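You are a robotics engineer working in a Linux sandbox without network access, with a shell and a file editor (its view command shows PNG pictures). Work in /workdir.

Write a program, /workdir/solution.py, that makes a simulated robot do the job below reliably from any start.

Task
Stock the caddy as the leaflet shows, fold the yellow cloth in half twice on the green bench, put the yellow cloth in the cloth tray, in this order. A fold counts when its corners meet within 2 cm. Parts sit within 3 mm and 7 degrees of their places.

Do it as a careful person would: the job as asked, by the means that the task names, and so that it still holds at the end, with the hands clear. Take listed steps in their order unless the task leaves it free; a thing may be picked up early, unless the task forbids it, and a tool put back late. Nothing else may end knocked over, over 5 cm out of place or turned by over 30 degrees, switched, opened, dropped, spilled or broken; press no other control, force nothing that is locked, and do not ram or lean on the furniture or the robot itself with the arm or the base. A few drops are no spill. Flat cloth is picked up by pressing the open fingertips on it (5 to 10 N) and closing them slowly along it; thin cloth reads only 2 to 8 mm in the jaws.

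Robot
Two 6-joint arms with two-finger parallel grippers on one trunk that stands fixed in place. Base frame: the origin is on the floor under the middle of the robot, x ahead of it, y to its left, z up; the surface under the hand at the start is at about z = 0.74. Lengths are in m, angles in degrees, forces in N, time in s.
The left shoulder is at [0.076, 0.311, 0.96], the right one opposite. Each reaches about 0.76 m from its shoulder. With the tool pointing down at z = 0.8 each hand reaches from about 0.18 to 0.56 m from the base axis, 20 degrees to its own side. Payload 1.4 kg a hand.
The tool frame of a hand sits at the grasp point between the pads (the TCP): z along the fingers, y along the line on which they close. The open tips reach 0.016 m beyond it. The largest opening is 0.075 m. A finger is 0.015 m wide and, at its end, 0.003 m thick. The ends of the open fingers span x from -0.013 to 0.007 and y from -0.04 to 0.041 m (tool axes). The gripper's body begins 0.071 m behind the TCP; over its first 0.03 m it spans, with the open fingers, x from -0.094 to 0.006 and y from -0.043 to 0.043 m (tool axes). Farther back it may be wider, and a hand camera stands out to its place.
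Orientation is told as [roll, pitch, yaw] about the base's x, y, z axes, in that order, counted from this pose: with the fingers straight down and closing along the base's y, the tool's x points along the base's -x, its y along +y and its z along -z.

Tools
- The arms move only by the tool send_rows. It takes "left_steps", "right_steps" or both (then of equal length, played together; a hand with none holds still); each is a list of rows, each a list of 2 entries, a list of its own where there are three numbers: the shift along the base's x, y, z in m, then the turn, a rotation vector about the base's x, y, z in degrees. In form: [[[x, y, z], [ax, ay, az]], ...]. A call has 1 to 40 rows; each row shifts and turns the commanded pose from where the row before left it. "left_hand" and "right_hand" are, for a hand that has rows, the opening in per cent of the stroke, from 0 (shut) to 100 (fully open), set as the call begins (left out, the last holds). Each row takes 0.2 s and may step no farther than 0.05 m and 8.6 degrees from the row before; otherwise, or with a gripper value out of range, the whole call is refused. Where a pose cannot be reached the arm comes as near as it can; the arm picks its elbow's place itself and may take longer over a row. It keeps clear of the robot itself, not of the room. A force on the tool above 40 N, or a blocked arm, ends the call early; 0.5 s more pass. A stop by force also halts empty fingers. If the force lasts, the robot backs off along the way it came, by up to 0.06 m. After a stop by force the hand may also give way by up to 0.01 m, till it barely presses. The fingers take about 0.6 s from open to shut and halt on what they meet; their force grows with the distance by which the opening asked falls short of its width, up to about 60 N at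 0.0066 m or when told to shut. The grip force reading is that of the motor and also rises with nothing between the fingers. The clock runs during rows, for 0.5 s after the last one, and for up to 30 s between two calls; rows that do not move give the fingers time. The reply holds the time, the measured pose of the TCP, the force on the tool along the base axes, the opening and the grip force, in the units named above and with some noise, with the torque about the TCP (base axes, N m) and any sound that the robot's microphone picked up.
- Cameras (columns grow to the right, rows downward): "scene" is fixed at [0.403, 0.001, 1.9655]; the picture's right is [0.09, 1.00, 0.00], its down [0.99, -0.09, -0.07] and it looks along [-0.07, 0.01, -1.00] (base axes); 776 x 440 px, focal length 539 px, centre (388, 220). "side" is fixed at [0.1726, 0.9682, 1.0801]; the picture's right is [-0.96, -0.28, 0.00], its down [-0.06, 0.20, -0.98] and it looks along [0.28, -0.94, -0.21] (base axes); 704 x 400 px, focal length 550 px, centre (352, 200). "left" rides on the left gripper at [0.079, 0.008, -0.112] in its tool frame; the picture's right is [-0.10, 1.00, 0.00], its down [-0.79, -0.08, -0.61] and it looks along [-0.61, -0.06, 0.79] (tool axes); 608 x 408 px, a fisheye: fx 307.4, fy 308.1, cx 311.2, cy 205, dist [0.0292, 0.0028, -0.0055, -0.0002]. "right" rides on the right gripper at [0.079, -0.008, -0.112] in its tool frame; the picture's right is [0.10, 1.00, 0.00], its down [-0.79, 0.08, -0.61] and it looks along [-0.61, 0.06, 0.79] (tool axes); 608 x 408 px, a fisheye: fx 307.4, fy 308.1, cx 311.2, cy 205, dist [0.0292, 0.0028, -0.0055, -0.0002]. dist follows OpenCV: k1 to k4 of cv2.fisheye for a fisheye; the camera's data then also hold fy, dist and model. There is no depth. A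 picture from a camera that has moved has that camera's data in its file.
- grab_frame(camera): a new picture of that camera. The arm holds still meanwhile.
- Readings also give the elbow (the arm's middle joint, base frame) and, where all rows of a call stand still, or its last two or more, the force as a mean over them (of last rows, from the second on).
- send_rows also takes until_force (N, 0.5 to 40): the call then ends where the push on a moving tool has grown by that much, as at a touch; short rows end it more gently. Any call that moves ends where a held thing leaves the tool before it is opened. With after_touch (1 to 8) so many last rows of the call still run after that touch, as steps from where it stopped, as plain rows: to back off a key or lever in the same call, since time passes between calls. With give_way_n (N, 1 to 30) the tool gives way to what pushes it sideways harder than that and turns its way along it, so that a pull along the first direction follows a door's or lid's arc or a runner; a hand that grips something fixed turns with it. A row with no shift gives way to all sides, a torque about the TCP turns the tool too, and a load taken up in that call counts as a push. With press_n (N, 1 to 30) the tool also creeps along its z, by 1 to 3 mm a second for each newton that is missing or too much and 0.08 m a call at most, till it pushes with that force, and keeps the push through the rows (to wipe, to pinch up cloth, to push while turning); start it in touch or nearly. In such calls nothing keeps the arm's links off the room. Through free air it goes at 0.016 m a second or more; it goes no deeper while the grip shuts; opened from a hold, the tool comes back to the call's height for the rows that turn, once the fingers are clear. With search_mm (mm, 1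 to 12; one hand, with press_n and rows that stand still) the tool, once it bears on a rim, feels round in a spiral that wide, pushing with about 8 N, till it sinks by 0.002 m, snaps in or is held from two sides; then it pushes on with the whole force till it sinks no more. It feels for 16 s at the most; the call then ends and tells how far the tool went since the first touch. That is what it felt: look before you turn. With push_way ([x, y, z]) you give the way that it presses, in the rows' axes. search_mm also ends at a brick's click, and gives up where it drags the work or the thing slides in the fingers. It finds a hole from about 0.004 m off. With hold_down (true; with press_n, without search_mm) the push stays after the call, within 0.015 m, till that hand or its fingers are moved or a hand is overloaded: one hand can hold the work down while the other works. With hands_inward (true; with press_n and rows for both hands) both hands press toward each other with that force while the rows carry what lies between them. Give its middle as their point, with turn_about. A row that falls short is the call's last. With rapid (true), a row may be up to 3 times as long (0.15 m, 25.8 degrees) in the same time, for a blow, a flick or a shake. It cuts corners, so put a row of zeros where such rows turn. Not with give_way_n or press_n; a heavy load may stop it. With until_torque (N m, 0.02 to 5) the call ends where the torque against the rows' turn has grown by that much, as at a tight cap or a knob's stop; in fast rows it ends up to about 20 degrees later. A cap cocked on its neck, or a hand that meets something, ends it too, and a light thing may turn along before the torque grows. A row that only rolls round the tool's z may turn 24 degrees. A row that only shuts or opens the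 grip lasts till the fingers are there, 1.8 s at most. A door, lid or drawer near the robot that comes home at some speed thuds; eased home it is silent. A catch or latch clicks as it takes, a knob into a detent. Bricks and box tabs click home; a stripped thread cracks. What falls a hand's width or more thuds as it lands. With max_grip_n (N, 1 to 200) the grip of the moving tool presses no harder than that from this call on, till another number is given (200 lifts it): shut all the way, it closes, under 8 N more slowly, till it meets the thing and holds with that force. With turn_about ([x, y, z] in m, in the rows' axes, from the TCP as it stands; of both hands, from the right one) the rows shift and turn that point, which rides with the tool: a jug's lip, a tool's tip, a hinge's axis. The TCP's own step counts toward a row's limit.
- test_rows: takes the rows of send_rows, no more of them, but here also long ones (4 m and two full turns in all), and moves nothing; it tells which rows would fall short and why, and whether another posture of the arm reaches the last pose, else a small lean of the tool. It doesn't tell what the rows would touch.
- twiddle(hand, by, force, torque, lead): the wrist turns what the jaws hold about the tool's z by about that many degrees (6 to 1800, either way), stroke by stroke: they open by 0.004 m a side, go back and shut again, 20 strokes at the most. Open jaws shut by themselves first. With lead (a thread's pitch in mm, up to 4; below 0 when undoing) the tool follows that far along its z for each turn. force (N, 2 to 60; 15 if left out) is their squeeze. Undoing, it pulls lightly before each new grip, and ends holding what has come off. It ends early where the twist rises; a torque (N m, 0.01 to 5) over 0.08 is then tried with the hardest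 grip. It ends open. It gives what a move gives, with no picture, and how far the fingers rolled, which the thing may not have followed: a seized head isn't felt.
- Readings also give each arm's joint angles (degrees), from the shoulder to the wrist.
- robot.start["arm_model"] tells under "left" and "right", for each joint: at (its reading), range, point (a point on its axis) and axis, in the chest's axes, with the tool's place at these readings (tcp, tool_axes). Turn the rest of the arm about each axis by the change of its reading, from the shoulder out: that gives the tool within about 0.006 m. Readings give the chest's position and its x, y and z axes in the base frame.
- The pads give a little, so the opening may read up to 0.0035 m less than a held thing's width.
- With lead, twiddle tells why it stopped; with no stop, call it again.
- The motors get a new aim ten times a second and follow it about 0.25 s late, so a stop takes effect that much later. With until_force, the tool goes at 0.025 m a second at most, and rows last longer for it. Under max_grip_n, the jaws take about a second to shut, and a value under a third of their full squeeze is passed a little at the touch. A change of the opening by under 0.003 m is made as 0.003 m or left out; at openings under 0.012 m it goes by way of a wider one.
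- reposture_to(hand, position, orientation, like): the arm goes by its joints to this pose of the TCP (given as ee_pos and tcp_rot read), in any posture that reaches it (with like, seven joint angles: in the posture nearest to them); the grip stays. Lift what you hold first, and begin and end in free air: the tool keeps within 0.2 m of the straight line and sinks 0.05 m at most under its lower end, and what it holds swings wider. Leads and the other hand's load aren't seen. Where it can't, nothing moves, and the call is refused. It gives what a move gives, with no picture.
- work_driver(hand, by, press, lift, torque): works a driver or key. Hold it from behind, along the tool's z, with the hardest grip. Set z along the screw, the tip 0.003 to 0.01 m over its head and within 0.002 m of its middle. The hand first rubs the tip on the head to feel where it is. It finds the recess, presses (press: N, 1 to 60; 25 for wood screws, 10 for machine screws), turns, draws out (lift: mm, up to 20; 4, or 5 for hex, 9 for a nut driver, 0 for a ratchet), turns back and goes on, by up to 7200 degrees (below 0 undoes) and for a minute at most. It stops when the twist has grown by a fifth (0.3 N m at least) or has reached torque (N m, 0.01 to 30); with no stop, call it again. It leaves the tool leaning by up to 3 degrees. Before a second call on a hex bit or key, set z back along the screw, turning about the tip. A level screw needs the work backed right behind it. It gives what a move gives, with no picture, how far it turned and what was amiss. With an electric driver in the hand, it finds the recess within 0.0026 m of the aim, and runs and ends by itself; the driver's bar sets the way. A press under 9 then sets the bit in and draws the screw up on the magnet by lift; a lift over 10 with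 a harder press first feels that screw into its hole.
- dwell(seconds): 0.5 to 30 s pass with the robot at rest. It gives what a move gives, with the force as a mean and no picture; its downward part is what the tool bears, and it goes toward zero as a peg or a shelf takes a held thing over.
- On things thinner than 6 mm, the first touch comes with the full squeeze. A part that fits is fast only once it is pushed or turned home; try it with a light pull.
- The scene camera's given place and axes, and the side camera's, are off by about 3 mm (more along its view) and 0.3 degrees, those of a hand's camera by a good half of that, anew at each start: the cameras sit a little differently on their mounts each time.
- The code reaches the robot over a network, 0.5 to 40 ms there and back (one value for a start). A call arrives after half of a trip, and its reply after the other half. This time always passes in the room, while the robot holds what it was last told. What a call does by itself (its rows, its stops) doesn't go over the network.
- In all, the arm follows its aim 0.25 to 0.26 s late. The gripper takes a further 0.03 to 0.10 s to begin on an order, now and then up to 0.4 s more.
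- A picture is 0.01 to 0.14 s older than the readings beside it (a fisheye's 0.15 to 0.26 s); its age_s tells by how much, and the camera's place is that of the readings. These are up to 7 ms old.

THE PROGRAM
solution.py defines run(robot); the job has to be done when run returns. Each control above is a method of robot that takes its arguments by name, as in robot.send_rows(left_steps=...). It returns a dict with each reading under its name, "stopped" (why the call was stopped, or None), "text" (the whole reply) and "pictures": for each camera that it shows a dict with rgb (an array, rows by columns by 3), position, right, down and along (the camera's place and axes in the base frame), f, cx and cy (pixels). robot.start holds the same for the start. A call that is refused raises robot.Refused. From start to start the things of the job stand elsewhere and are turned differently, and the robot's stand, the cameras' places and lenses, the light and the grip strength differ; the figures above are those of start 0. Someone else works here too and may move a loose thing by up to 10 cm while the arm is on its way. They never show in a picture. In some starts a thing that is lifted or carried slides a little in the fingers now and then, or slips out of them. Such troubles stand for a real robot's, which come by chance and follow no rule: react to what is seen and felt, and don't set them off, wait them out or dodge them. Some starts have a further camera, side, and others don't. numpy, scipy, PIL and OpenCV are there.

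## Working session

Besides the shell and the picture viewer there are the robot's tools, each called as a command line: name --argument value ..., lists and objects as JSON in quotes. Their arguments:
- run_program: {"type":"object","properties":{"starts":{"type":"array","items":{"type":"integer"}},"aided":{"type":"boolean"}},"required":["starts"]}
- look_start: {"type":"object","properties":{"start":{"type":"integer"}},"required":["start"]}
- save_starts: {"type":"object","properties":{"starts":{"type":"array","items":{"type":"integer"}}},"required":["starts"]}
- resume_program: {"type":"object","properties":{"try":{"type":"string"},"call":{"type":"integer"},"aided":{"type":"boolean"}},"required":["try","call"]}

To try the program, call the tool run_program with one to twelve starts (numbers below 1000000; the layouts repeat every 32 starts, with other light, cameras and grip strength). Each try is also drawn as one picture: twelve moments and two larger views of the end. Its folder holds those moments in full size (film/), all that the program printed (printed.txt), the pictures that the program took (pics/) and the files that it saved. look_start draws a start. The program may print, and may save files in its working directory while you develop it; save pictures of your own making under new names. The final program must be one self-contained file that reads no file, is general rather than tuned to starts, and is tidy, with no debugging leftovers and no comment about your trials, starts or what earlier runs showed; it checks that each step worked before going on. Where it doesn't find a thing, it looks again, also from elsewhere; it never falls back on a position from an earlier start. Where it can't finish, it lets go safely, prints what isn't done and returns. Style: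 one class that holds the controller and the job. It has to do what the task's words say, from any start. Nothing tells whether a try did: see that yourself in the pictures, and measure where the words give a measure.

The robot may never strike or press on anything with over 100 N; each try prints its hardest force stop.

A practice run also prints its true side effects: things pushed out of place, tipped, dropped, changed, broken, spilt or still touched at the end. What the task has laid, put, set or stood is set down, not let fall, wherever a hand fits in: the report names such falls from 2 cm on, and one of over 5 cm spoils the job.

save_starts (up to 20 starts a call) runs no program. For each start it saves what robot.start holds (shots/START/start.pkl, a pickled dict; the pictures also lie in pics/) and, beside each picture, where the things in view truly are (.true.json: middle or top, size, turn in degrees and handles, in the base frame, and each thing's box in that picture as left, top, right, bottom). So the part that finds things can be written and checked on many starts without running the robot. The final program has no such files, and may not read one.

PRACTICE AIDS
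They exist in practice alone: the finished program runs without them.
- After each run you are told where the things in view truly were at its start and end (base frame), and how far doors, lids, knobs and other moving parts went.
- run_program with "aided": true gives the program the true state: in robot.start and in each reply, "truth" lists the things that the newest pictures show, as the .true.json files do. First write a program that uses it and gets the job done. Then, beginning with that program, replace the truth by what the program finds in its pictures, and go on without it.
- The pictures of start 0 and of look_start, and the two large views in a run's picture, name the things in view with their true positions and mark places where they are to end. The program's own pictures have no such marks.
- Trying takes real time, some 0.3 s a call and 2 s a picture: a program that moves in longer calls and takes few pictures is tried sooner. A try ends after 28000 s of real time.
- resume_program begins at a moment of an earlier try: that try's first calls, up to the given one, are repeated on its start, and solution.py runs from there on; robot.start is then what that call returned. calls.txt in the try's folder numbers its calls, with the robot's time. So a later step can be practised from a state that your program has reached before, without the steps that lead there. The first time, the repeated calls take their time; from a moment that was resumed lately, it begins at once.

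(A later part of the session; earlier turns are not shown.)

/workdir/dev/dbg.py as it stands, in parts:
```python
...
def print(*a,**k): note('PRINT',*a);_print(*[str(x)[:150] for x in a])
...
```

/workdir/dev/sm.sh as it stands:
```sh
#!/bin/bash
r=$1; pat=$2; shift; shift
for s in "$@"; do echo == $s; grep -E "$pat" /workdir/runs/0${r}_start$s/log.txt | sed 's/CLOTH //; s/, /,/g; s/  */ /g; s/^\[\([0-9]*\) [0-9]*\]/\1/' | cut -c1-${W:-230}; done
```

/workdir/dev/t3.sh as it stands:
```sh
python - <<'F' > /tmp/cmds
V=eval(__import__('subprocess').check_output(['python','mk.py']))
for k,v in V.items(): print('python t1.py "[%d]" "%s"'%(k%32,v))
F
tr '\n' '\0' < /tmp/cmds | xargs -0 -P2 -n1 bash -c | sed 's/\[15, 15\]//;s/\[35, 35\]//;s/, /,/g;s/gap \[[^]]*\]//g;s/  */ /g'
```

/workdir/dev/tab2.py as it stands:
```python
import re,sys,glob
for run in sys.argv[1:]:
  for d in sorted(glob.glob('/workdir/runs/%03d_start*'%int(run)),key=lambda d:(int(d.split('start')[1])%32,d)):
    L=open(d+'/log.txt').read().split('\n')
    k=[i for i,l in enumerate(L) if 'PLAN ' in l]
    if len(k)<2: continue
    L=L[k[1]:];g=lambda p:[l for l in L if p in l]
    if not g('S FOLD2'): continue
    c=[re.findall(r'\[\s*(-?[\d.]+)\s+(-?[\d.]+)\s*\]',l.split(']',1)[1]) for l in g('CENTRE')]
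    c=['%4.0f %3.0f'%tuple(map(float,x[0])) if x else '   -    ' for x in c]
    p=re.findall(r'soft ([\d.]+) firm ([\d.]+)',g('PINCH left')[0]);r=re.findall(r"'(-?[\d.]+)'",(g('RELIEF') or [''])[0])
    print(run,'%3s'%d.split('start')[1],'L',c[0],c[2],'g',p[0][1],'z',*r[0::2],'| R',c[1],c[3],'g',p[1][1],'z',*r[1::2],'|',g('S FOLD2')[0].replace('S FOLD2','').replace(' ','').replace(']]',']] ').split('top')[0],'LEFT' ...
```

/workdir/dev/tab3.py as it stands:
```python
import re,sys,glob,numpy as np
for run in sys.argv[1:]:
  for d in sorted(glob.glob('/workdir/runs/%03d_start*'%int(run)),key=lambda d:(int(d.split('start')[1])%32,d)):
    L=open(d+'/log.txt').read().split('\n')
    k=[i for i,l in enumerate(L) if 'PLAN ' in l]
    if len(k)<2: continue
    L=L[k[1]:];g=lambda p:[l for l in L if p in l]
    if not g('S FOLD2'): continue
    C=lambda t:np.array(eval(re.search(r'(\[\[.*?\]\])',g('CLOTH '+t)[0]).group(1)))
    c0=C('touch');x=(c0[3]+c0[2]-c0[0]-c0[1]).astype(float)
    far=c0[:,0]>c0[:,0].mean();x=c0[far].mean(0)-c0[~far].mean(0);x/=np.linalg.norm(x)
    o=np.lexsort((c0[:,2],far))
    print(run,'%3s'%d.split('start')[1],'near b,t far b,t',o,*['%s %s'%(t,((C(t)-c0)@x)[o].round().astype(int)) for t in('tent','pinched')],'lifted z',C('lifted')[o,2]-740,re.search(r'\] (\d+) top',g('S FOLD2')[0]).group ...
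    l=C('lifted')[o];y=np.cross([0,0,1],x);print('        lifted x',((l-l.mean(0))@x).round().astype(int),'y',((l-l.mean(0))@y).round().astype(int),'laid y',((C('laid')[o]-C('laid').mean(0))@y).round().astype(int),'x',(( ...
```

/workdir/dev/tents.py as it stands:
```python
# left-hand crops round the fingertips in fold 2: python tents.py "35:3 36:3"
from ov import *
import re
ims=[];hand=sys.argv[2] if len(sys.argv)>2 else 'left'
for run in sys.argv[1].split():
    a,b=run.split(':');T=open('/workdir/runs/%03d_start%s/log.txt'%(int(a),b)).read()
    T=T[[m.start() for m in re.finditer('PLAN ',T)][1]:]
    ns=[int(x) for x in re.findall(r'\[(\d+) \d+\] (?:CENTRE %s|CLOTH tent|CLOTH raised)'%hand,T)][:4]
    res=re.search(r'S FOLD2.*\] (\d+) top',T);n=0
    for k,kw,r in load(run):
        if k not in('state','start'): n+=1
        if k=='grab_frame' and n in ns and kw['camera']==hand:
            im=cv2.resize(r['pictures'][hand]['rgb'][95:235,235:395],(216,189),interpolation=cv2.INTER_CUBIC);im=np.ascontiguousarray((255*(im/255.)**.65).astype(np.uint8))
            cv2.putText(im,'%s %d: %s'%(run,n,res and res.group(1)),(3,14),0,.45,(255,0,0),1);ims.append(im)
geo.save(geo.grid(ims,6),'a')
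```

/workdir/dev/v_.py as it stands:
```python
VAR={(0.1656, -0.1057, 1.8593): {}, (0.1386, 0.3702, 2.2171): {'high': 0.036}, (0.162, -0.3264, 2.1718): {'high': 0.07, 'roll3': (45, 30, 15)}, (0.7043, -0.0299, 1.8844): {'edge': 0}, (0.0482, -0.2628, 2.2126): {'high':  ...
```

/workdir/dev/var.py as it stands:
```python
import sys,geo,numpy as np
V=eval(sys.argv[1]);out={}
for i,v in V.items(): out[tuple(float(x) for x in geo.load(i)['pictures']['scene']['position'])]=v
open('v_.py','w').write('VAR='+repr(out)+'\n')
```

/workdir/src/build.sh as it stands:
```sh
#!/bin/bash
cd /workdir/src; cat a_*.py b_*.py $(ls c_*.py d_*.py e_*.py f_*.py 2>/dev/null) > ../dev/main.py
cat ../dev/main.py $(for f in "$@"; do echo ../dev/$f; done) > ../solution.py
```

```bash
cd /workdir/dev; cat > mk.py <<'E'
A=dict(tent=(.016,.027),inset=((.014,.014),(.018,.008)));B=dict(tent=(.016,.027),inset=((.014,.014),(.018,.024)),tilts=(((15,22,30,38),)*2,((38,),(38,))))
V={3:A,35:B,67:A,99:B,131:A,163:B,19:A,51:B,10:B,42:A,61:A,39:B}
print(V)
E
python var.py "$(python mk.py)"; FROM=1 bash t3.sh; ../src/build.sh dbg.py x4.py v_.py; python fake.py 29;  grep -v "  S " /tmp/log.txt | tail -4 | cut -c1-200
```

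```text
3 e285 S 5.5 [440 20] 0 P 3.8 [380 -20] S 5.0 [595 9] 77 (3,20,330,38) P3 3.4 (0,20,257,-2,24,30) 2s
3 e285 S 5.6 [440 20] 0 P 3.9 [380 -20] [38,38] S 5.0 [595 9] 77 (3,20,330,38) P3 3.4 (0,20,257,-2,24,30) 2s
3 e285 S 5.5 [440 20] 0 P 3.8 [380 -20] S 5.0 [595 9] 77 (3,20,330,38) P3 3.4 (0,20,257,-2,24,30) 2s
3 e285 S 5.6 [440 20] 0 P 3.9 [380 -20] [38,38] S 5.0 [595 9] 77 (3,20,330,38) P3 3.4 (0,20,257,-2,24,30) 2s
3 e285 S 5.6 [440 20] 0 P 3.9 [380 -20] [38,38] S 5.0 [595 9] 77 (3,20,330,38) P3 3.4 (0,20,257,-2,24,30) 1s
3 e285 S 5.5 [440 20] 0 P 3.8 [380 -20] S 5.0 [595 9] 77 (3,20,330,38) P3 3.4 (0,20,257,-2,24,30) 2s
19 e335 S 10.1 [480 -20] 0 P 5.0 [380 -20] S 4.8 [487 -63] 100 (0,-20,330,5) P3 4.1 (0,-20,257,-2,12,15) 4s
19 e335 S 10.2 [480 20] 0 P 5.0 [380 -20] [38,38] S 4.8 [487 -63] 100 (0,-20,330,5) P3 4.1 (0,-20,257,-2,12,15) 4s
10 e335 S 10.1 [480 -20] 0 P 5.0 [380 -40] [38,38] S 5.9 [ 653 -173] 72 (3,20,330,38) P3 3.3 (0,20,257,-2,24,30) 5s
10 e335 S 10.1 [480 -20] 0 P 4.9 [380 -20] S 6.0 [ 653 -173] 72 (3,20,330,38) P3 3.3 (0,20,257,-2,24,30) 5s
29 e235 S 5.0 [440 -20] -10 P 4.0 [397 -33] S 3.4 [ 601 -114] 76 (3,10,330,27) P3 2.1 (0,10,270,-2,24,30) 3s
7 e235 S 5.2 [420 0] -10 P 4.0 [397 -16] [38,38] S 2.2 [584 -74] 56 (3,0,330,27) P3 1.2 (0,0,291,-2,12,30) 3s
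  File "<string>", line 1639, in fold
  File "<string>", line 1626, in make_room
RuntimeError: there is no room to fold the cloth

Traceback (most recent call last):
  File "/workdir/dev/fake.py", line 3, in <module>
    exec(open('../solution.py').read())
    ~~~~^^^^^^^^^^^^^^^^^^^^^^^^^^^^^^^
  File "<string>", line 1824
    for c in (*(cams if tag in('pinched','lifted','tent') else cams[:1])): j.robot.grab_frame(camera=c)
              ^^^^^^^^^^^^^^^^^^^^^^^^^^^^^^^^^^^^^^^^^^^^^^^^^^^^^^^^^^
SyntaxError: cannot use starred expression here
```

```bash
cd /workdir/dev; sed -i "s/for c in (\*(cams if tag in('pinched','lifted','tent') else cams\[:1\])):/for c in (cams if tag in('pinched','lifted','tent') else cams[:1]):/" x4.py; sed -i 's/,tilts=(((15,22,30,38),)\*2,((38,),(38,)))//' mk.py; python var.py "$(python mk.py)"; ../src/build.sh dbg.py x4.py v_.py; python fake.py 61;  grep -v "  S " /tmp/log.txt | tail -4 | cut -c1-200
```

```text
FOLD2 408 LAUNCH 408 TRAY 408 [ 16.7 333.6   3.3]
sim time 206.10000000000005
[130 206] look scene 0.1s cad 0.63/0.63/0.9; tra 0.72/0.71/0.7; tis 0.98/0.98/0.3; dro 0.75/0.65/0.9; air 0.99/0.96/0.3; fin 0.85/0.82/0.7; ins 0.88/0.82/0.8
[130 206] find swab tube () {} False  []
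[130 206] CLOTH TRAY [[256, 60, 741], [303, -232, 741], [592, -171, 741], [551, 93, 741]] top 0.765
PRINT FOLD2 408 LAUNCH 408 TRAY 408 [ 16.7 333.6   3.3]
```

run_program --starts '[3,35,67,99,131,163,19,51,10,42,61,39]' --aided true

```text
start 3: the program ran to its end; ended at 228 s after 131 calls; force stops 0; side effects: none; picture: runs/037_start3/film.png
truly, at the start (base frame, m): caddy middle [0.551, 0.327, 0.757], turned 92.0 degrees; blue tissue pack middle [0.369, 0.578, 0.775], turned -3.0 degrees; red air blower middle [0.496, 0.544, 0.797], turned -48.0 degrees; dropper bottle middle [0.377, 0.332, 0.787], turned 12.0 degrees; purple inspection torch middle [0.445, 0.308, 0.775], turned 104.0 degrees; swab tube middle [0.417, 0.39, 0.779], turned 87.0 degrees; finger cot jar middle [0.325, 0.434, 0.77], turned 38.0 degrees; yellow cloth middle [0.471, 0.031, 0.742], its own corners [[0.326, 0.181, 0.741], [0.321, -0.115, 0.741], [0.617, -0.104, 0.741], [0.622, 0.163, 0.741]], 95% lying open; green bench top [0.68, 0.05, 0.74], turned 90.0 degrees; cloth tray top [0.537, -0.242, 0.744], turned 102.0 degrees; cloth tray middle [0.537, -0.242, 0.751], turned -78.0 degrees
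truly, at the end (base frame, m): caddy middle [0.551, 0.327, 0.757], turned 92.0 degrees; blue tissue pack middle [0.369, 0.578, 0.775], turned -3.0 degrees; red air blower middle [0.496, 0.544, 0.797], turned -48.0 degrees; dropper bottle middle [0.377, 0.332, 0.787], turned 12.0 degrees; purple inspection torch middle [0.445, 0.308, 0.775], turned 104.0 degrees; swab tube middle [0.417, 0.39, 0.779], turned 87.0 degrees; finger cot jar middle [0.325, 0.434, 0.77], turned 38.0 degrees; yellow cloth middle [0.53, -0.24, 0.747], its own corners [[0.539, -0.135, 0.747], [0.55, -0.143, 0.75], [0.542, -0.148, 0.75], [0.532, -0.137, 0.745]], 28% lying open; green bench top [0.68, 0.05, 0.74], turned 90.0 degrees; cloth tray top [0.537, -0.242, 0.744], turned 102.0 degrees
FOLD2 12 LAUNCH 13 TRAY 19 [-2.3  7.5  7. ]

start 35: the program ran to its end; ended at 229 s after 131 calls; force stops 0; side effects: none; picture: runs/037_start35/film.png
truly, at the start (base frame, m): caddy middle [0.551, 0.327, 0.757], turned 92.0 degrees; blue tissue pack middle [0.369, 0.579, 0.775], turned -3.0 degrees; red air blower middle [0.496, 0.544, 0.797], turned -48.0 degrees; dropper bottle middle [0.377, 0.333, 0.787], turned 12.0 degrees; purple inspection torch middle [0.444, 0.308, 0.775], turned 104.0 degrees; swab tube middle [0.417, 0.39, 0.779], turned 87.0 degrees; finger cot jar middle [0.325, 0.434, 0.77], turned 38.0 degrees; yellow cloth middle [0.471, 0.031, 0.742], its own corners [[0.326, 0.182, 0.741], [0.321, -0.114, 0.741], [0.617, -0.104, 0.741], [0.622, 0.163, 0.741]], 95% lying open; green bench top [0.68, 0.05, 0.74], turned 90.0 degrees; cloth tray top [0.537, -0.241, 0.744], turned 102.0 degrees; cloth tray middle [0.537, -0.241, 0.751], turned -78.0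 degrees
truly, at the end (base frame, m): caddy middle [0.551, 0.327, 0.757], turned 92.0 degrees; blue tissue pack middle [0.369, 0.579, 0.775], turned -3.0 degrees; red air blower middle [0.496, 0.544, 0.797], turned -48.0 degrees; dropper bottle middle [0.377, 0.333, 0.787], turned 12.0 degrees; purple inspection torch middle [0.444, 0.308, 0.775], turned 104.0 degrees; swab tube middle [0.417, 0.39, 0.779], turned 87.0 degrees; finger cot jar middle [0.325, 0.434, 0.77], turned 38.0 degrees; yellow cloth middle [0.536, -0.233, 0.748], its own corners [[0.559, -0.134, 0.747], [0.571, -0.141, 0.75], [0.556, -0.139, 0.75], [0.554, -0.134, 0.745]], 27% lying open; green bench top [0.68, 0.05, 0.74], turned 90.0 degrees; cloth tray top [0.537, -0.243, 0.744], turned 102.0 degrees
FOLD2 15 LAUNCH 16 TRAY 19 [2.7 5.7 8. ]

start 67: the program ran to its end; ended at 225 s after 130 calls; force stops 0; side effects: none; picture: runs/037_start67/film.png
truly, at the start (base frame, m): caddy middle [0.551, 0.327, 0.757], turned 92.0 degrees; blue tissue pack middle [0.369, 0.578, 0.775], turned -3.0 degrees; red air blower middle [0.496, 0.544, 0.797], turned -48.0 degrees; dropper bottle middle [0.377, 0.332, 0.787], turned 12.0 degrees; purple inspection torch middle [0.445, 0.308, 0.775], turned 104.0 degrees; swab tube middle [0.417, 0.39, 0.779], turned 87.0 degrees; finger cot jar middle [0.325, 0.434, 0.77], turned 38.0 degrees; yellow cloth middle [0.471, 0.031, 0.742], its own corners [[0.326, 0.181, 0.741], [0.321, -0.115, 0.741], [0.617, -0.104, 0.741], [0.622, 0.163, 0.741]], 95% lying open; green bench top [0.68, 0.05, 0.74], turned 90.0 degrees; cloth tray top [0.537, -0.242, 0.744], turned 102.0 degrees; cloth tray middle [0.537, -0.242, 0.751],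 turned -78.0 degrees
truly, at the end (base frame, m): caddy middle [0.551, 0.327, 0.757], turned 92.0 degrees; blue tissue pack middle [0.369, 0.578, 0.775], turned -3.0 degrees; red air blower middle [0.496, 0.544, 0.797], turned -48.0 degrees; dropper bottle middle [0.377, 0.332, 0.787], turned 12.0 degrees; purple inspection torch middle [0.445, 0.308, 0.775], turned 104.0 degrees; swab tube middle [0.417, 0.39, 0.779], turned 87.0 degrees; finger cot jar middle [0.325, 0.434, 0.77], turned 38.0 degrees; yellow cloth middle [0.559, -0.262, 0.75], its own corners [[0.645, -0.217, 0.774], [0.645, -0.221, 0.776], [0.576, -0.166, 0.747], [0.562, -0.149, 0.746]], 31% lying open; green bench top [0.68, 0.05, 0.74], turned 90.0 degrees; cloth tray top [0.537, -0.242, 0.744], turned 102.0 degrees
FOLD2 112 LAUNCH 113 TRAY 113 [ 20.  -21.5   9.8]

start 99: the program ran to its end; ended at 230 s after 130 calls; force stops 0; side effects: none; picture: runs/037_start99/film.png
truly, at the start (base frame, m): caddy middle [0.551, 0.327, 0.757], turned 92.0 degrees; blue tissue pack middle [0.369, 0.578, 0.775], turned -3.0 degrees; red air blower middle [0.496, 0.544, 0.797], turned -48.0 degrees; dropper bottle middle [0.377, 0.332, 0.787], turned 12.0 degrees; purple inspection torch middle [0.445, 0.308, 0.775], turned 104.0 degrees; swab tube middle [0.417, 0.39, 0.779], turned 87.0 degrees; finger cot jar middle [0.325, 0.434, 0.77], turned 38.0 degrees; yellow cloth middle [0.471, 0.031, 0.742], its own corners [[0.326, 0.181, 0.741], [0.321, -0.115, 0.741], [0.617, -0.104, 0.741], [0.622, 0.163, 0.741]], 95% lying open; green bench top [0.68, 0.05, 0.74], turned 90.0 degrees; cloth tray top [0.537, -0.242, 0.744], turned 102.0 degrees; cloth tray middle [0.537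, -0.242, 0.751], turned -78.0 degrees
truly, at the end (base frame, m): caddy middle [0.551, 0.327, 0.757], turned 92.0 degrees; blue tissue pack middle [0.369, 0.578, 0.775], turned -3.0 degrees; red air blower middle [0.496, 0.544, 0.797], turned -48.0 degrees; dropper bottle middle [0.377, 0.332, 0.787], turned 12.0 degrees; purple inspection torch middle [0.445, 0.308, 0.775], turned 104.0 degrees; swab tube middle [0.417, 0.39, 0.779], turned 87.0 degrees; finger cot jar middle [0.325, 0.434, 0.77], turned 38.0 degrees; yellow cloth middle [0.528, -0.245, 0.747], its own corners [[0.531, -0.139, 0.747], [0.542, -0.146, 0.751], [0.529, -0.155, 0.751], [0.526, -0.141, 0.745]], 28% lying open; green bench top [0.68, 0.05, 0.74], turned 90.0 degrees; cloth tray top [0.537, -0.242, 0.744], turned 102.0 degrees
FOLD2 11 LAUNCH 11 TRAY 17 [-4.8  5.3  7.1]

start 131: the program ran to its end; ended at 228 s after 131 calls; force stops 0; side effects: none; picture: runs/037_start131/film.png
truly, at the start (base frame, m): caddy middle [0.551, 0.327, 0.757], turned 92.0 degrees; blue tissue pack middle [0.369, 0.578, 0.775], turned -3.0 degrees; red air blower middle [0.496, 0.544, 0.797], turned -48.0 degrees; dropper bottle middle [0.377, 0.332, 0.787], turned 12.0 degrees; purple inspection torch middle [0.445, 0.308, 0.775], turned 104.0 degrees; swab tube middle [0.417, 0.39, 0.779], turned 87.0 degrees; finger cot jar middle [0.325, 0.434, 0.77], turned 38.0 degrees; yellow cloth middle [0.471, 0.031, 0.742], its own corners [[0.326, 0.181, 0.741], [0.321, -0.115, 0.741], [0.617, -0.104, 0.741], [0.622, 0.163, 0.741]], 95% lying open; green bench top [0.68, 0.05, 0.74], turned 90.0 degrees; cloth tray top [0.537, -0.242, 0.744], turned 102.0 degrees; cloth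 tray middle [0.537, -0.242, 0.751], turned -78.0 degrees
truly, at the end (base frame, m): caddy middle [0.551, 0.327, 0.757], turned 92.0 degrees; blue tissue pack middle [0.369, 0.578, 0.775], turned -3.0 degrees; red air blower middle [0.496, 0.544, 0.797], turned -48.0 degrees; dropper bottle middle [0.377, 0.332, 0.787], turned 12.0 degrees; purple inspection torch middle [0.445, 0.308, 0.775], turned 104.0 degrees; swab tube middle [0.417, 0.39, 0.779], turned 87.0 degrees; finger cot jar middle [0.325, 0.434, 0.77], turned 38.0 degrees; yellow cloth middle [0.54, -0.237, 0.749], its own corners [[0.617, -0.154, 0.745], [0.621, -0.163, 0.749], [0.524, -0.146, 0.749], [0.509, -0.142, 0.764]], 32% lying open; green bench top [0.68, 0.05, 0.74], turned 90.0 degrees; cloth tray top [0.538, -0.245, 0.744], turned 102.0 degrees
FOLD2 116 LAUNCH 116 TRAY 114 [5.8 5.3 9.1]

start 163: the program ran to its end; ended at 230 s after 130 calls; force stops 0; side effects: none; picture: runs/037_start163/film.png
truly, at the start (base frame, m): caddy middle [0.551, 0.327, 0.757], turned 92.0 degrees; blue tissue pack middle [0.369, 0.578, 0.775], turned -3.0 degrees; red air blower middle [0.496, 0.544, 0.797], turned -48.0 degrees; dropper bottle middle [0.377, 0.332, 0.787], turned 12.0 degrees; purple inspection torch middle [0.445, 0.308, 0.775], turned 104.0 degrees; swab tube middle [0.417, 0.39, 0.779], turned 87.0 degrees; finger cot jar middle [0.325, 0.434, 0.77], turned 38.0 degrees; yellow cloth middle [0.471, 0.031, 0.742], its own corners [[0.326, 0.181, 0.741], [0.321, -0.115, 0.741], [0.617, -0.104, 0.741], [0.622, 0.163, 0.741]], 95% lying open; green bench top [0.68, 0.05, 0.74], turned 90.0 degrees; cloth tray top [0.537, -0.242, 0.744], turned 102.0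 degrees; cloth tray middle [0.537, -0.242, 0.751], turned -78.0 degrees
truly, at the end (base frame, m): caddy middle [0.551, 0.327, 0.757], turned 92.0 degrees; blue tissue pack middle [0.369, 0.578, 0.775], turned -3.0 degrees; red air blower middle [0.496, 0.544, 0.797], turned -48.0 degrees; dropper bottle middle [0.377, 0.332, 0.787], turned 12.0 degrees; purple inspection torch middle [0.445, 0.308, 0.775], turned 104.0 degrees; swab tube middle [0.417, 0.39, 0.779], turned 87.0 degrees; finger cot jar middle [0.325, 0.434, 0.77], turned 38.0 degrees; yellow cloth middle [0.537, -0.237, 0.747], its own corners [[0.541, -0.132, 0.747], [0.552, -0.139, 0.75], [0.549, -0.145, 0.751], [0.535, -0.134, 0.745]], 28% lying open; green bench top [0.68, 0.05, 0.74], turned 90.0 degrees; cloth tray top [0.537, -0.242, 0.744], turned 102.0 degrees
FOLD2 7 LAUNCH 7 TRAY 18 [-0.9  7.6  7. ]

start 19: the program ran to its end; ended at 260 s after 138 calls; force stops 0; side effects: none; picture: runs/037_start19/film.png
truly, at the start (base frame, m): caddy middle [0.698, 0.357, 0.757], turned -88.0 degrees; blue tissue pack middle [0.523, 0.41, 0.775], turned -113.0 degrees; red air blower middle [0.421, 0.367, 0.797], turned 42.0 degrees; dropper bottle middle [0.451, 0.275, 0.787], turned -1.0 degrees; purple inspection torch middle [0.411, 0.49, 0.775], turned 164.0 degrees; swab tube middle [0.499, 0.317, 0.779], turned 59.0 degrees; finger cot jar middle [0.585, 0.281, 0.77], turned 53.0 degrees; yellow cloth middle [0.593, 0.027, 0.742], its own corners [[0.424, 0.15, 0.741], [0.471, -0.142, 0.741], [0.76, -0.081, 0.741], [0.718, 0.183, 0.741]], 95% lying open; green bench top [0.73, 0.05, 0.74], turned 90.0 degrees; cloth tray top [0.532, -0.316, 0.744],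 turned 75.0 degrees
truly, at the end (base frame, m): caddy middle [0.698, 0.357, 0.757], turned -88.0 degrees; blue tissue pack middle [0.523, 0.41, 0.775], turned -113.0 degrees; red air blower middle [0.421, 0.367, 0.797], turned 42.0 degrees; dropper bottle middle [0.451, 0.275, 0.787], turned -1.0 degrees; purple inspection torch middle [0.411, 0.49, 0.775], turned 164.0 degrees; swab tube middle [0.499, 0.317, 0.779], turned 59.0 degrees; finger cot jar middle [0.585, 0.281, 0.77], turned 53.0 degrees; yellow cloth middle [0.52, -0.331, 0.747], its own corners [[0.49, -0.233, 0.747], [0.495, -0.232, 0.749], [0.493, -0.239, 0.751], [0.486, -0.236, 0.745]], 27% lying open; green bench top [0.73, 0.05, 0.74], turned 90.0 degrees; cloth tray top [0.531, -0.318, 0.744], turned 74.0 degrees; cloth tray middle [0.531, -0.318, 0.751], turned -106.0 degrees
FOLD2 9 LAUNCH 9 TRAY 10 [-13.1  -0.5   6.8]

start 51: the program ran to its end; ended at 263 s after 138 calls; force stops 0; side effects: none; picture: runs/037_start51/film.png
truly, at the start (base frame, m): caddy middle [0.698, 0.357, 0.757], turned -88.0 degrees; blue tissue pack middle [0.523, 0.41, 0.775], turned -113.0 degrees; red air blower middle [0.421, 0.367, 0.797], turned 42.0 degrees; dropper bottle middle [0.451, 0.275, 0.787], turned -1.0 degrees; purple inspection torch middle [0.411, 0.49, 0.775], turned 164.0 degrees; swab tube middle [0.499, 0.317, 0.779], turned 59.0 degrees; finger cot jar middle [0.585, 0.281, 0.77], turned 53.0 degrees; yellow cloth middle [0.593, 0.027, 0.742], its own corners [[0.424, 0.15, 0.741], [0.471, -0.142, 0.741], [0.76, -0.081, 0.741], [0.718, 0.183, 0.741]], 95% lying open; green bench top [0.73, 0.05, 0.74], turned 90.0 degrees; cloth tray top [0.532,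 -0.316, 0.744], turned 75.0 degrees; cloth tray middle [0.532, -0.316, 0.751], turned -105.0 degrees
truly, at the end (base frame, m): caddy middle [0.698, 0.357, 0.757], turned -88.0 degrees; blue tissue pack middle [0.523, 0.41, 0.775], turned -113.0 degrees; red air blower middle [0.421, 0.367, 0.797], turned 42.0 degrees; dropper bottle middle [0.451, 0.275, 0.787], turned -1.0 degrees; purple inspection torch middle [0.411, 0.49, 0.775], turned 164.0 degrees; swab tube middle [0.499, 0.317, 0.779], turned 59.0 degrees; finger cot jar middle [0.585, 0.281, 0.77], turned 53.0 degrees; yellow cloth middle [0.527, -0.333, 0.748], its own corners [[0.492, -0.237, 0.747], [0.496, -0.237, 0.749], [0.48, -0.249, 0.75], [0.488, -0.242, 0.745]], 27% lying open; green bench top [0.73, 0.05, 0.74], turned 90.0 degrees; cloth tray top [0.531, -0.316, 0.744], turned 74.0 degrees; cloth tray middle [0.531, -0.316, 0.751], turned -106.0 degrees
FOLD2 21 LAUNCH 23 TRAY 20 [-15.9  -6.    7.9]

start 10: the program ran to its end; ended at 262 s after 137 calls; force stops 0; side effects: none; picture: runs/037_start10/film.png
truly, at the start (base frame, m): caddy middle [0.67, 0.238, 0.757], turned 75.0 degrees; blue tissue pack middle [0.498, 0.405, 0.775], turned -140.0 degrees; red air blower middle [0.507, 0.227, 0.797], turned 137.0 degrees; dropper bottle middle [0.409, 0.38, 0.787], turned 135.0 degrees; purple inspection torch middle [0.526, 0.155, 0.775], turned -29.0 degrees; swab tube middle [0.462, 0.164, 0.779], turned -123.0 degrees; finger cot jar middle [0.405, 0.234, 0.77], turned 8.0 degrees; yellow cloth middle [0.601, -0.083, 0.742], its own corners [[0.459, 0.07, 0.741], [0.449, -0.226, 0.741], [0.744, -0.221, 0.741], [0.754, 0.046, 0.741]], 94% lying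 open; green bench top [0.73, -0.05, 0.74], turned 90.0 degrees; cloth tray top [0.573, -0.418, 0.744], turned 97.0 degrees
truly, at the end (base frame, m): caddy middle [0.67, 0.238, 0.757], turned 75.0 degrees; blue tissue pack middle [0.498, 0.405, 0.775], turned -140.0 degrees; red air blower middle [0.507, 0.227, 0.797], turned 137.0 degrees; dropper bottle middle [0.409, 0.38, 0.787], turned 135.0 degrees; purple inspection torch middle [0.526, 0.155, 0.775], turned -29.0 degrees; swab tube middle [0.462, 0.164, 0.779], turned -123.0 degrees; finger cot jar middle [0.405, 0.234, 0.77], turned 8.0 degrees; yellow cloth middle [0.57, -0.433, 0.747], its own corners [[0.597, -0.334, 0.747], [0.598, -0.337, 0.749], [0.594, -0.341, 0.751], [0.589, -0.333, 0.745]], 27% lying open; green bench top [0.73, -0.05, 0.74], turned 90.0 degrees; cloth tray top [0.572, -0.42, 0.744], turned 97.0 degrees; cloth tray middle [0.572, -0.42, 0.751], turned -83.0 degrees
FOLD2 8 LAUNCH 8 TRAY 11 [-9.7 -7.5  7. ]

start 42: the program ran to its end; ended at 262 s after 139 calls; force stops 0; side effects: none; picture: runs/037_start42/film.png
truly, at the start (base frame, m): caddy middle [0.67, 0.238, 0.757], turned 75.0 degrees; blue tissue pack middle [0.497, 0.405, 0.775], turned -139.0 degrees; red air blower middle [0.507, 0.227, 0.797], turned 137.0 degrees; dropper bottle middle [0.408, 0.38, 0.787], turned 135.0 degrees; purple inspection torch middle [0.526, 0.155, 0.775], turned -29.0 degrees; swab tube middle [0.462, 0.164, 0.779], turned -123.0 degrees; finger cot jar middle [0.405, 0.234, 0.77], turned 8.0 degrees; yellow cloth middle [0.601, -0.083, 0.742], its own corners [[0.459, 0.07, 0.741], [0.449, -0.225, 0.741], [0.744, -0.22, 0.741], [0.754, 0.046, 0.741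]], 94% lying open; green bench top [0.73, -0.05, 0.74], turned 90.0 degrees; cloth tray top [0.573, -0.418, 0.744], turned 97.0 degrees
truly, at the end (base frame, m): caddy middle [0.67, 0.238, 0.757], turned 75.0 degrees; blue tissue pack middle [0.497, 0.405, 0.775], turned -139.0 degrees; red air blower middle [0.507, 0.227, 0.797], turned 137.0 degrees; dropper bottle middle [0.408, 0.38, 0.787], turned 135.0 degrees; purple inspection torch middle [0.526, 0.155, 0.775], turned -29.0 degrees; swab tube middle [0.462, 0.164, 0.779], turned -123.0 degrees; finger cot jar middle [0.463, 0.315, 0.77], turned 7.0 degrees; yellow cloth middle [0.58, -0.425, 0.748], its own corners [[0.658, -0.35, 0.745], [0.659, -0.35, 0.747], [0.583, -0.329, 0.747], [0.576, -0.319, 0.747]], 31% lying open; green bench top [0.73, -0.05, 0.74], turned 90.0 degrees; cloth tray top [0.573, -0.418, 0.744], turned 97.0 degrees; cloth tray middle [0.573, -0.418, 0.751], turned -83.0 degrees
FOLD2 91 LAUNCH 89 TRAY 88 [ 0.6 -3.8  8.1]

start 61: the program ran to its end; ended at 232 s after 132 calls; force stops 0; side effects: none; picture: runs/037_start61/film.png
truly, at the start (base frame, m): caddy middle [0.534, 0.373, 0.757], turned -53.0 degrees; blue tissue pack middle [0.345, 0.459, 0.775], turned 62.0 degrees; red air blower middle [0.509, 0.14, 0.797], turned 52.0 degrees; dropper bottle middle [0.343, 0.284, 0.787], turned 119.0 degrees; purple inspection torch middle [0.33, 0.197, 0.775], turned -144.0 degrees; swab tube middle [0.423, 0.214, 0.779], turned 150.0 degrees; finger cot jar middle [0.249, 0.204, 0.77], turned 116.0 degrees; yellow cloth middle [0.425, -0.063, 0.742], its own corners [[0.256, 0.06, 0.741], [0.303, -0.232, 0.741], [0.592, -0.171, 0.741],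 [0.551, 0.093, 0.741]], 95% lying open; green bench top [0.63, -0.05, 0.74], turned 90.0 degrees; cloth tray top [0.536, -0.376, 0.744], turned 111.0 degrees; cloth tray middle [0.536, -0.376, 0.751], turned -69.0 degrees
truly, at the end (base frame, m): caddy middle [0.534, 0.373, 0.757], turned -53.0 degrees; blue tissue pack middle [0.345, 0.459, 0.775], turned 62.0 degrees; red air blower middle [0.509, 0.14, 0.797], turned 52.0 degrees; dropper bottle middle [0.343, 0.284, 0.787], turned 119.0 degrees; purple inspection torch middle [0.33, 0.197, 0.775], turned -144.0 degrees; swab tube middle [0.423, 0.214, 0.779], turned 150.0 degrees; finger cot jar middle [0.249, 0.204, 0.77], turned 116.0 degrees; yellow cloth middle [0.509, -0.379, 0.749], its own corners [[0.503, -0.277, 0.747], [0.512, -0.278, 0.749], [0.505, -0.281, 0.75], [0.492, -0.282, 0.745]], 27% lying open; green bench top [0.63, -0.05, 0.74], turned 90.0 degrees; cloth tray top [0.536, -0.376, 0.744], turned 111.0 degrees; cloth tray middle [0.536, -0.376, 0.751], turned -69.0 degrees
FOLD2 18 LAUNCH 17 TRAY 20 [-18.7   3.4   9.2]

start 39: the program ran to its end; ended at 233 s after 131 calls; force stops 0; side effects: none; picture: runs/037_start39/film.png
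truly, at the start (base frame, m): caddy middle [0.574, 0.314, 0.757], turned 98.0 degrees; blue tissue pack middle [0.458, 0.481, 0.775], turned 38.0 degrees; red air blower middle [0.371, 0.548, 0.797], turned 51.0 degrees; dropper bottle middle [0.38, 0.383, 0.787], turned 57.0 degrees; purple inspection torch middle [0.302, 0.396, 0.775], turned -173.0 degrees; swab tube middle [0.286, 0.45, 0.779], turned 27.0 degrees; finger cot jar middle [0.385, 0.454, 0.77], turned -137.0 degrees; yellow cloth middle [0.488, 0.025, 0.742], its own corners [[0.329, 0.161, 0.741], [0.353, -0.134, 0.741], [0.646, -0.095, 0.741], [0.625, 0.171, 0.741]], 95% lying open; green bench top [0.63, 0.05, 0.74], turned 90.0 degrees; cloth tray top [0.421, -0.315, 0.744], turned 101.0 degrees; cloth tray middle [0.421, -0.315, 0.751], turned -79.0 degrees
truly, at the end (base frame, m): caddy middle [0.574, 0.314, 0.757], turned 98.0 degrees; blue tissue pack middle [0.458, 0.481, 0.775], turned 38.0 degrees; red air blower middle [0.371, 0.548, 0.797], turned 51.0 degrees; dropper bottle middle [0.38, 0.383, 0.787], turned 57.0 degrees; purple inspection torch middle [0.302, 0.396, 0.775], turned -173.0 degrees; swab tube middle [0.286, 0.45, 0.779], turned 27.0 degrees; finger cot jar middle [0.385, 0.454, 0.77], turned -137.0 degrees; yellow cloth middle [0.406, -0.32, 0.748], its own corners [[0.46, -0.231, 0.747], [0.459, -0.234, 0.75], [0.456, -0.24, 0.751], [0.45, -0.23, 0.745]], 27% lying open; green bench top [0.63, 0.05, 0.74], turned 90.0 degrees; cloth tray top [0.421, -0.315, 0.744], turned 101.0 degrees; cloth tray middle [0.421, -0.315, 0.751], turned -79.0 degrees
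FOLD2 11 LAUNCH 11 TRAY 13 [-16.5   4.3   8. ]
```

```bash
cd /workdir/dev; python tab2.py 37; python tab3.py 37 | paste - - | sed 's/near b,t far b,t .0 3 1 2. //;s/\t */ /;s/laid.*//'; ./sm.sh 37 "S (LAUNCH|pinched|TRAY)|PLAN3" 3 99 163 10 61| cut -c1-100; python tents.py "37:67 37:131 37:42 37:3 37:35 37:99 37:163 37:51 37:10"
```

```text
37 131 L -157 155 -129 129 g 2.1 z 2.6 7.3 | R -154 163 -135 137 g 3.5 z 0.9 8.5 | [[33,39,-2],[40,41,3],[-33,-34,0],[-39,-45,-2]] 116 
37 163 L -155 156 -132 138 g 3.2 z 2.2 6.6 | R -150 155 -132 127 g 2.9 z 1.8 10.4 | [[-1,1,-1],[1,1,1],[-1,2,2],[1,-4,-3]] 7 
37   3 L -153 146 -133 134 g 4.0 z 3.7 7.6 | R -142 162 -140 140 g 2.1 z 1.9 8.0 | [[-2,3,-1],[4,5,2],[-1,-3,2],[-2,-5,-3]] 13 
37  35 L -158 159 -133 140 g 2.9 z 0.0 3.5 | R -144 150 -129 135 g 2.6 z 3.1 8.1 | [[-2,1,-1],[8,7,1],[-4,-4,2],[-2,-4,-3]] 16 
37  67 L -150 155 -128 143 g 1.9 z 3.1 7.4 | R -146 170 -130 133 g 3.6 z 2.1 7.8 | [[49,-25,0],[42,52,0],[-43,-12,2],[-48,-16,0]] 112 
37  99 L -151 147 -129 132 g 3.0 z 5.0 8.3 | R -156 156 -143 133 g 2.7 z 0.4 6.8 | [[-1,0,-1],[5,4,2],[-2,-1,2],[-2,-4,-3]] 11 
37  39 L -150 154 -125 133 g 2.3 z 3.7 6.5 | R -154 152 -132 123 g 2.9 z 2.5 7.4 | [[0,1,-1],[-2,2,1],[1,4,2],[0,-7,-3]] 12 
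37  10 L -163 146 -133 132 g 2.8 z 2.7 7.2 | R -160 156 -147 138 g 5.9 z 2.6 5.4 | [[3,3,-1],[-2,2,1],[-1,1,2],[0,-5,-3]] 9 
37  42 L -150 152 -134 138 g 2.0 z 4.6 9.8 | R -152 166 -137 142 g 2.7 z 7.0 9.6 | [[51,-18,0],[25,41,0],[-37,-8,2],[-40,-15,0]] 91 LEFT
37  19 L -162 154 -136 138 g 3.2 z -0.5 5.3 | R -152 157 -136 145 g 3.6 z 3.2 5.6 | [[-1,1,-1],[1,4,1],[0,-1,2],[0,-5,-3]] 9 
37  51 L -154 151 -129 132 g 2.3 z 1.9 7.0 | R -151 148 -136 123 g 2.9 z 3.7 7.8 | [[4,4,0],[0,6,2],[-13,-7,2],[8,-3,-2]] 22 
37  61 L -159 156 -132 136 g 2.5 z 2.5 7.2 | R -155 152 -135 132 g 2.2 z 2.3 4.4 | [[0,3,-1],[4,6,1],[1,0,2],[-4,-10,-3]] 18 
37 131 tent [  9   9 -10 -11] pinched [ 11  13 -16 -18] lifted z [ 1 24  3 26] 116 lifted x [ -2 -11   2  11] y [-25  28 -30  26] 
37 163 tent [ 9  9 -9 -9] pinched [  9  10 -16 -16] lifted z [15 18 17 25] 7 lifted x [-2 -8  4  7] y [ 2  1 -4  1] 
37   3 tent [  8   9 -12 -12] pinched [  9   9 -16 -16] lifted z [13 13 13 24] 13 lifted x [-5 -7  7  5] y [ 6 -2 -4  1] 
37  35 tent [  8   8 -11 -12] pinched [  8  11 -12 -20] lifted z [23 24 18 36] 16 lifted x [ -4 -10   4   9] y [  4   3 -12   5] 
37  67 tent [10 10 -9 -9] pinched [  2   8 -10 -20] lifted z [ 1 18  1 25] 112 lifted x [-51  10  15  27] y [-56  38 -24  42] 
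37  99 tent [10  9 -8 -8] pinched [ 10   9 -17 -18] lifted z [12 14 12 21] 11 lifted x [-1 -5  1  4] y [ 2  1 -4  1] 
37  39 tent [ 10  10 -10 -11] pinched [ 15  15 -19 -19] lifted z [12 15 17 20] 12 lifted x [ -9 -14   0  22] y [-1 -3  3  1] 
37  10 tent [  6   6 -13 -13] pinched [ 11  11 -18 -19] lifted z [15 17 21 24] 9 lifted x [-3 -9  6  7] y [-1 -2  3  1] 
37  42 tent [ 6  6 -7 -7] pinched [  8  13 -10 -15] lifted z [ 1 13  1 24] 91 lifted x [-43  -1  18  27] y [-38  33 -34  39] 
37  19 tent [12 11 -8 -9] pinched [ 15  14 -14 -14] lifted z [10 11 11 19] 9 lifted x [ 1 -7  2  4] y [ 0 -1  0  1] 
37  51 tent [13 13 -8 -8] pinched [ 11  15 -18 -19] lifted z [11 15 11 24] 22 lifted x [  2 -11   5   4] y [-4 -8  0 12] 
37  61 tent [14 14 -8 -8] pinched [ 18  20 -14 -14] lifted z [17 23 18 28] 18 lifted x [  3 -18   7   8] y [ 0  2 -3  1] 
== 3
 S LAUNCH [[-2,3,-1],[4,5,2],[-1,-3,2],[-2,-5,-3]] 13 top 0.763
108 PLAN3 4.5 (4,21,255,-2,24,30)
 S pinched [[-3,3,-1],[4,5,2],[0,-3,2],[-2,-5,-3]] 13 top 0.757
 S TRAY [[-6,2,-1],[8,6,2],[6,-4,2],[-8,-4,-3]] 20 top 0.763
== 99
 S LAUNCH [[-2,1,-1],[5,4,2],[-2,-1,2],[-1,-4,-3]] 11 top 0.757
108 PLAN3 4.0 (2,21,253,-2,24,30)
 S pinched [[-3,2,-1],[4,5,2],[2,-4,2],[-3,-3,-3]] 12 top 0.761
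 S TRAY [[-5,4,-2],[7,7,2],[5,-9,2],[-7,-2,-4]] 18 top 0.763
== 163
 S LAUNCH [[0,0,-1],[1,2,1],[-1,1,2],[1,-4,-3]] 7 top 0.754
108 PLAN3 4.3 (3,22,252,-2,24,30)
 S pinched [[-1,1,-1],[1,3,1],[0,1,2],[1,-4,-3]] 8 top 0.761
 S TRAY [[-6,1,-1],[6,5,2],[9,-1,3],[-9,-5,-3]] 19 top 0.757
== 10
 S LAUNCH [[3,3,-1],[-2,2,1],[-1,0,2],[0,-5,-3]] 8 top 0.755
115 PLAN3 3.8 (1,22,264,-2,24,30)
 S pinched [[2,3,-1],[-2,2,1],[1,0,2],[-1,-5,-3]] 8 top 0.762
 S TRAY [[-1,3,-1],[2,3,1],[4,-3,3],[-6,-3,-3]] 11 top 0.76
== 61
 S LAUNCH [[-1,3,-1],[4,6,1],[0,0,2],[-4,-9,-3]] 17 top 0.76
110 PLAN3 3.4 (5,12,271,-2,12,30)
 S pinched [[-1,3,-1],[5,7,1],[1,-1,2],[-4,-9,-3]] 19 top 0.762
 S TRAY [[-2,2,-1],[6,7,1],[2,0,2],[-7,-9,-3]] 21 top 0.778
```

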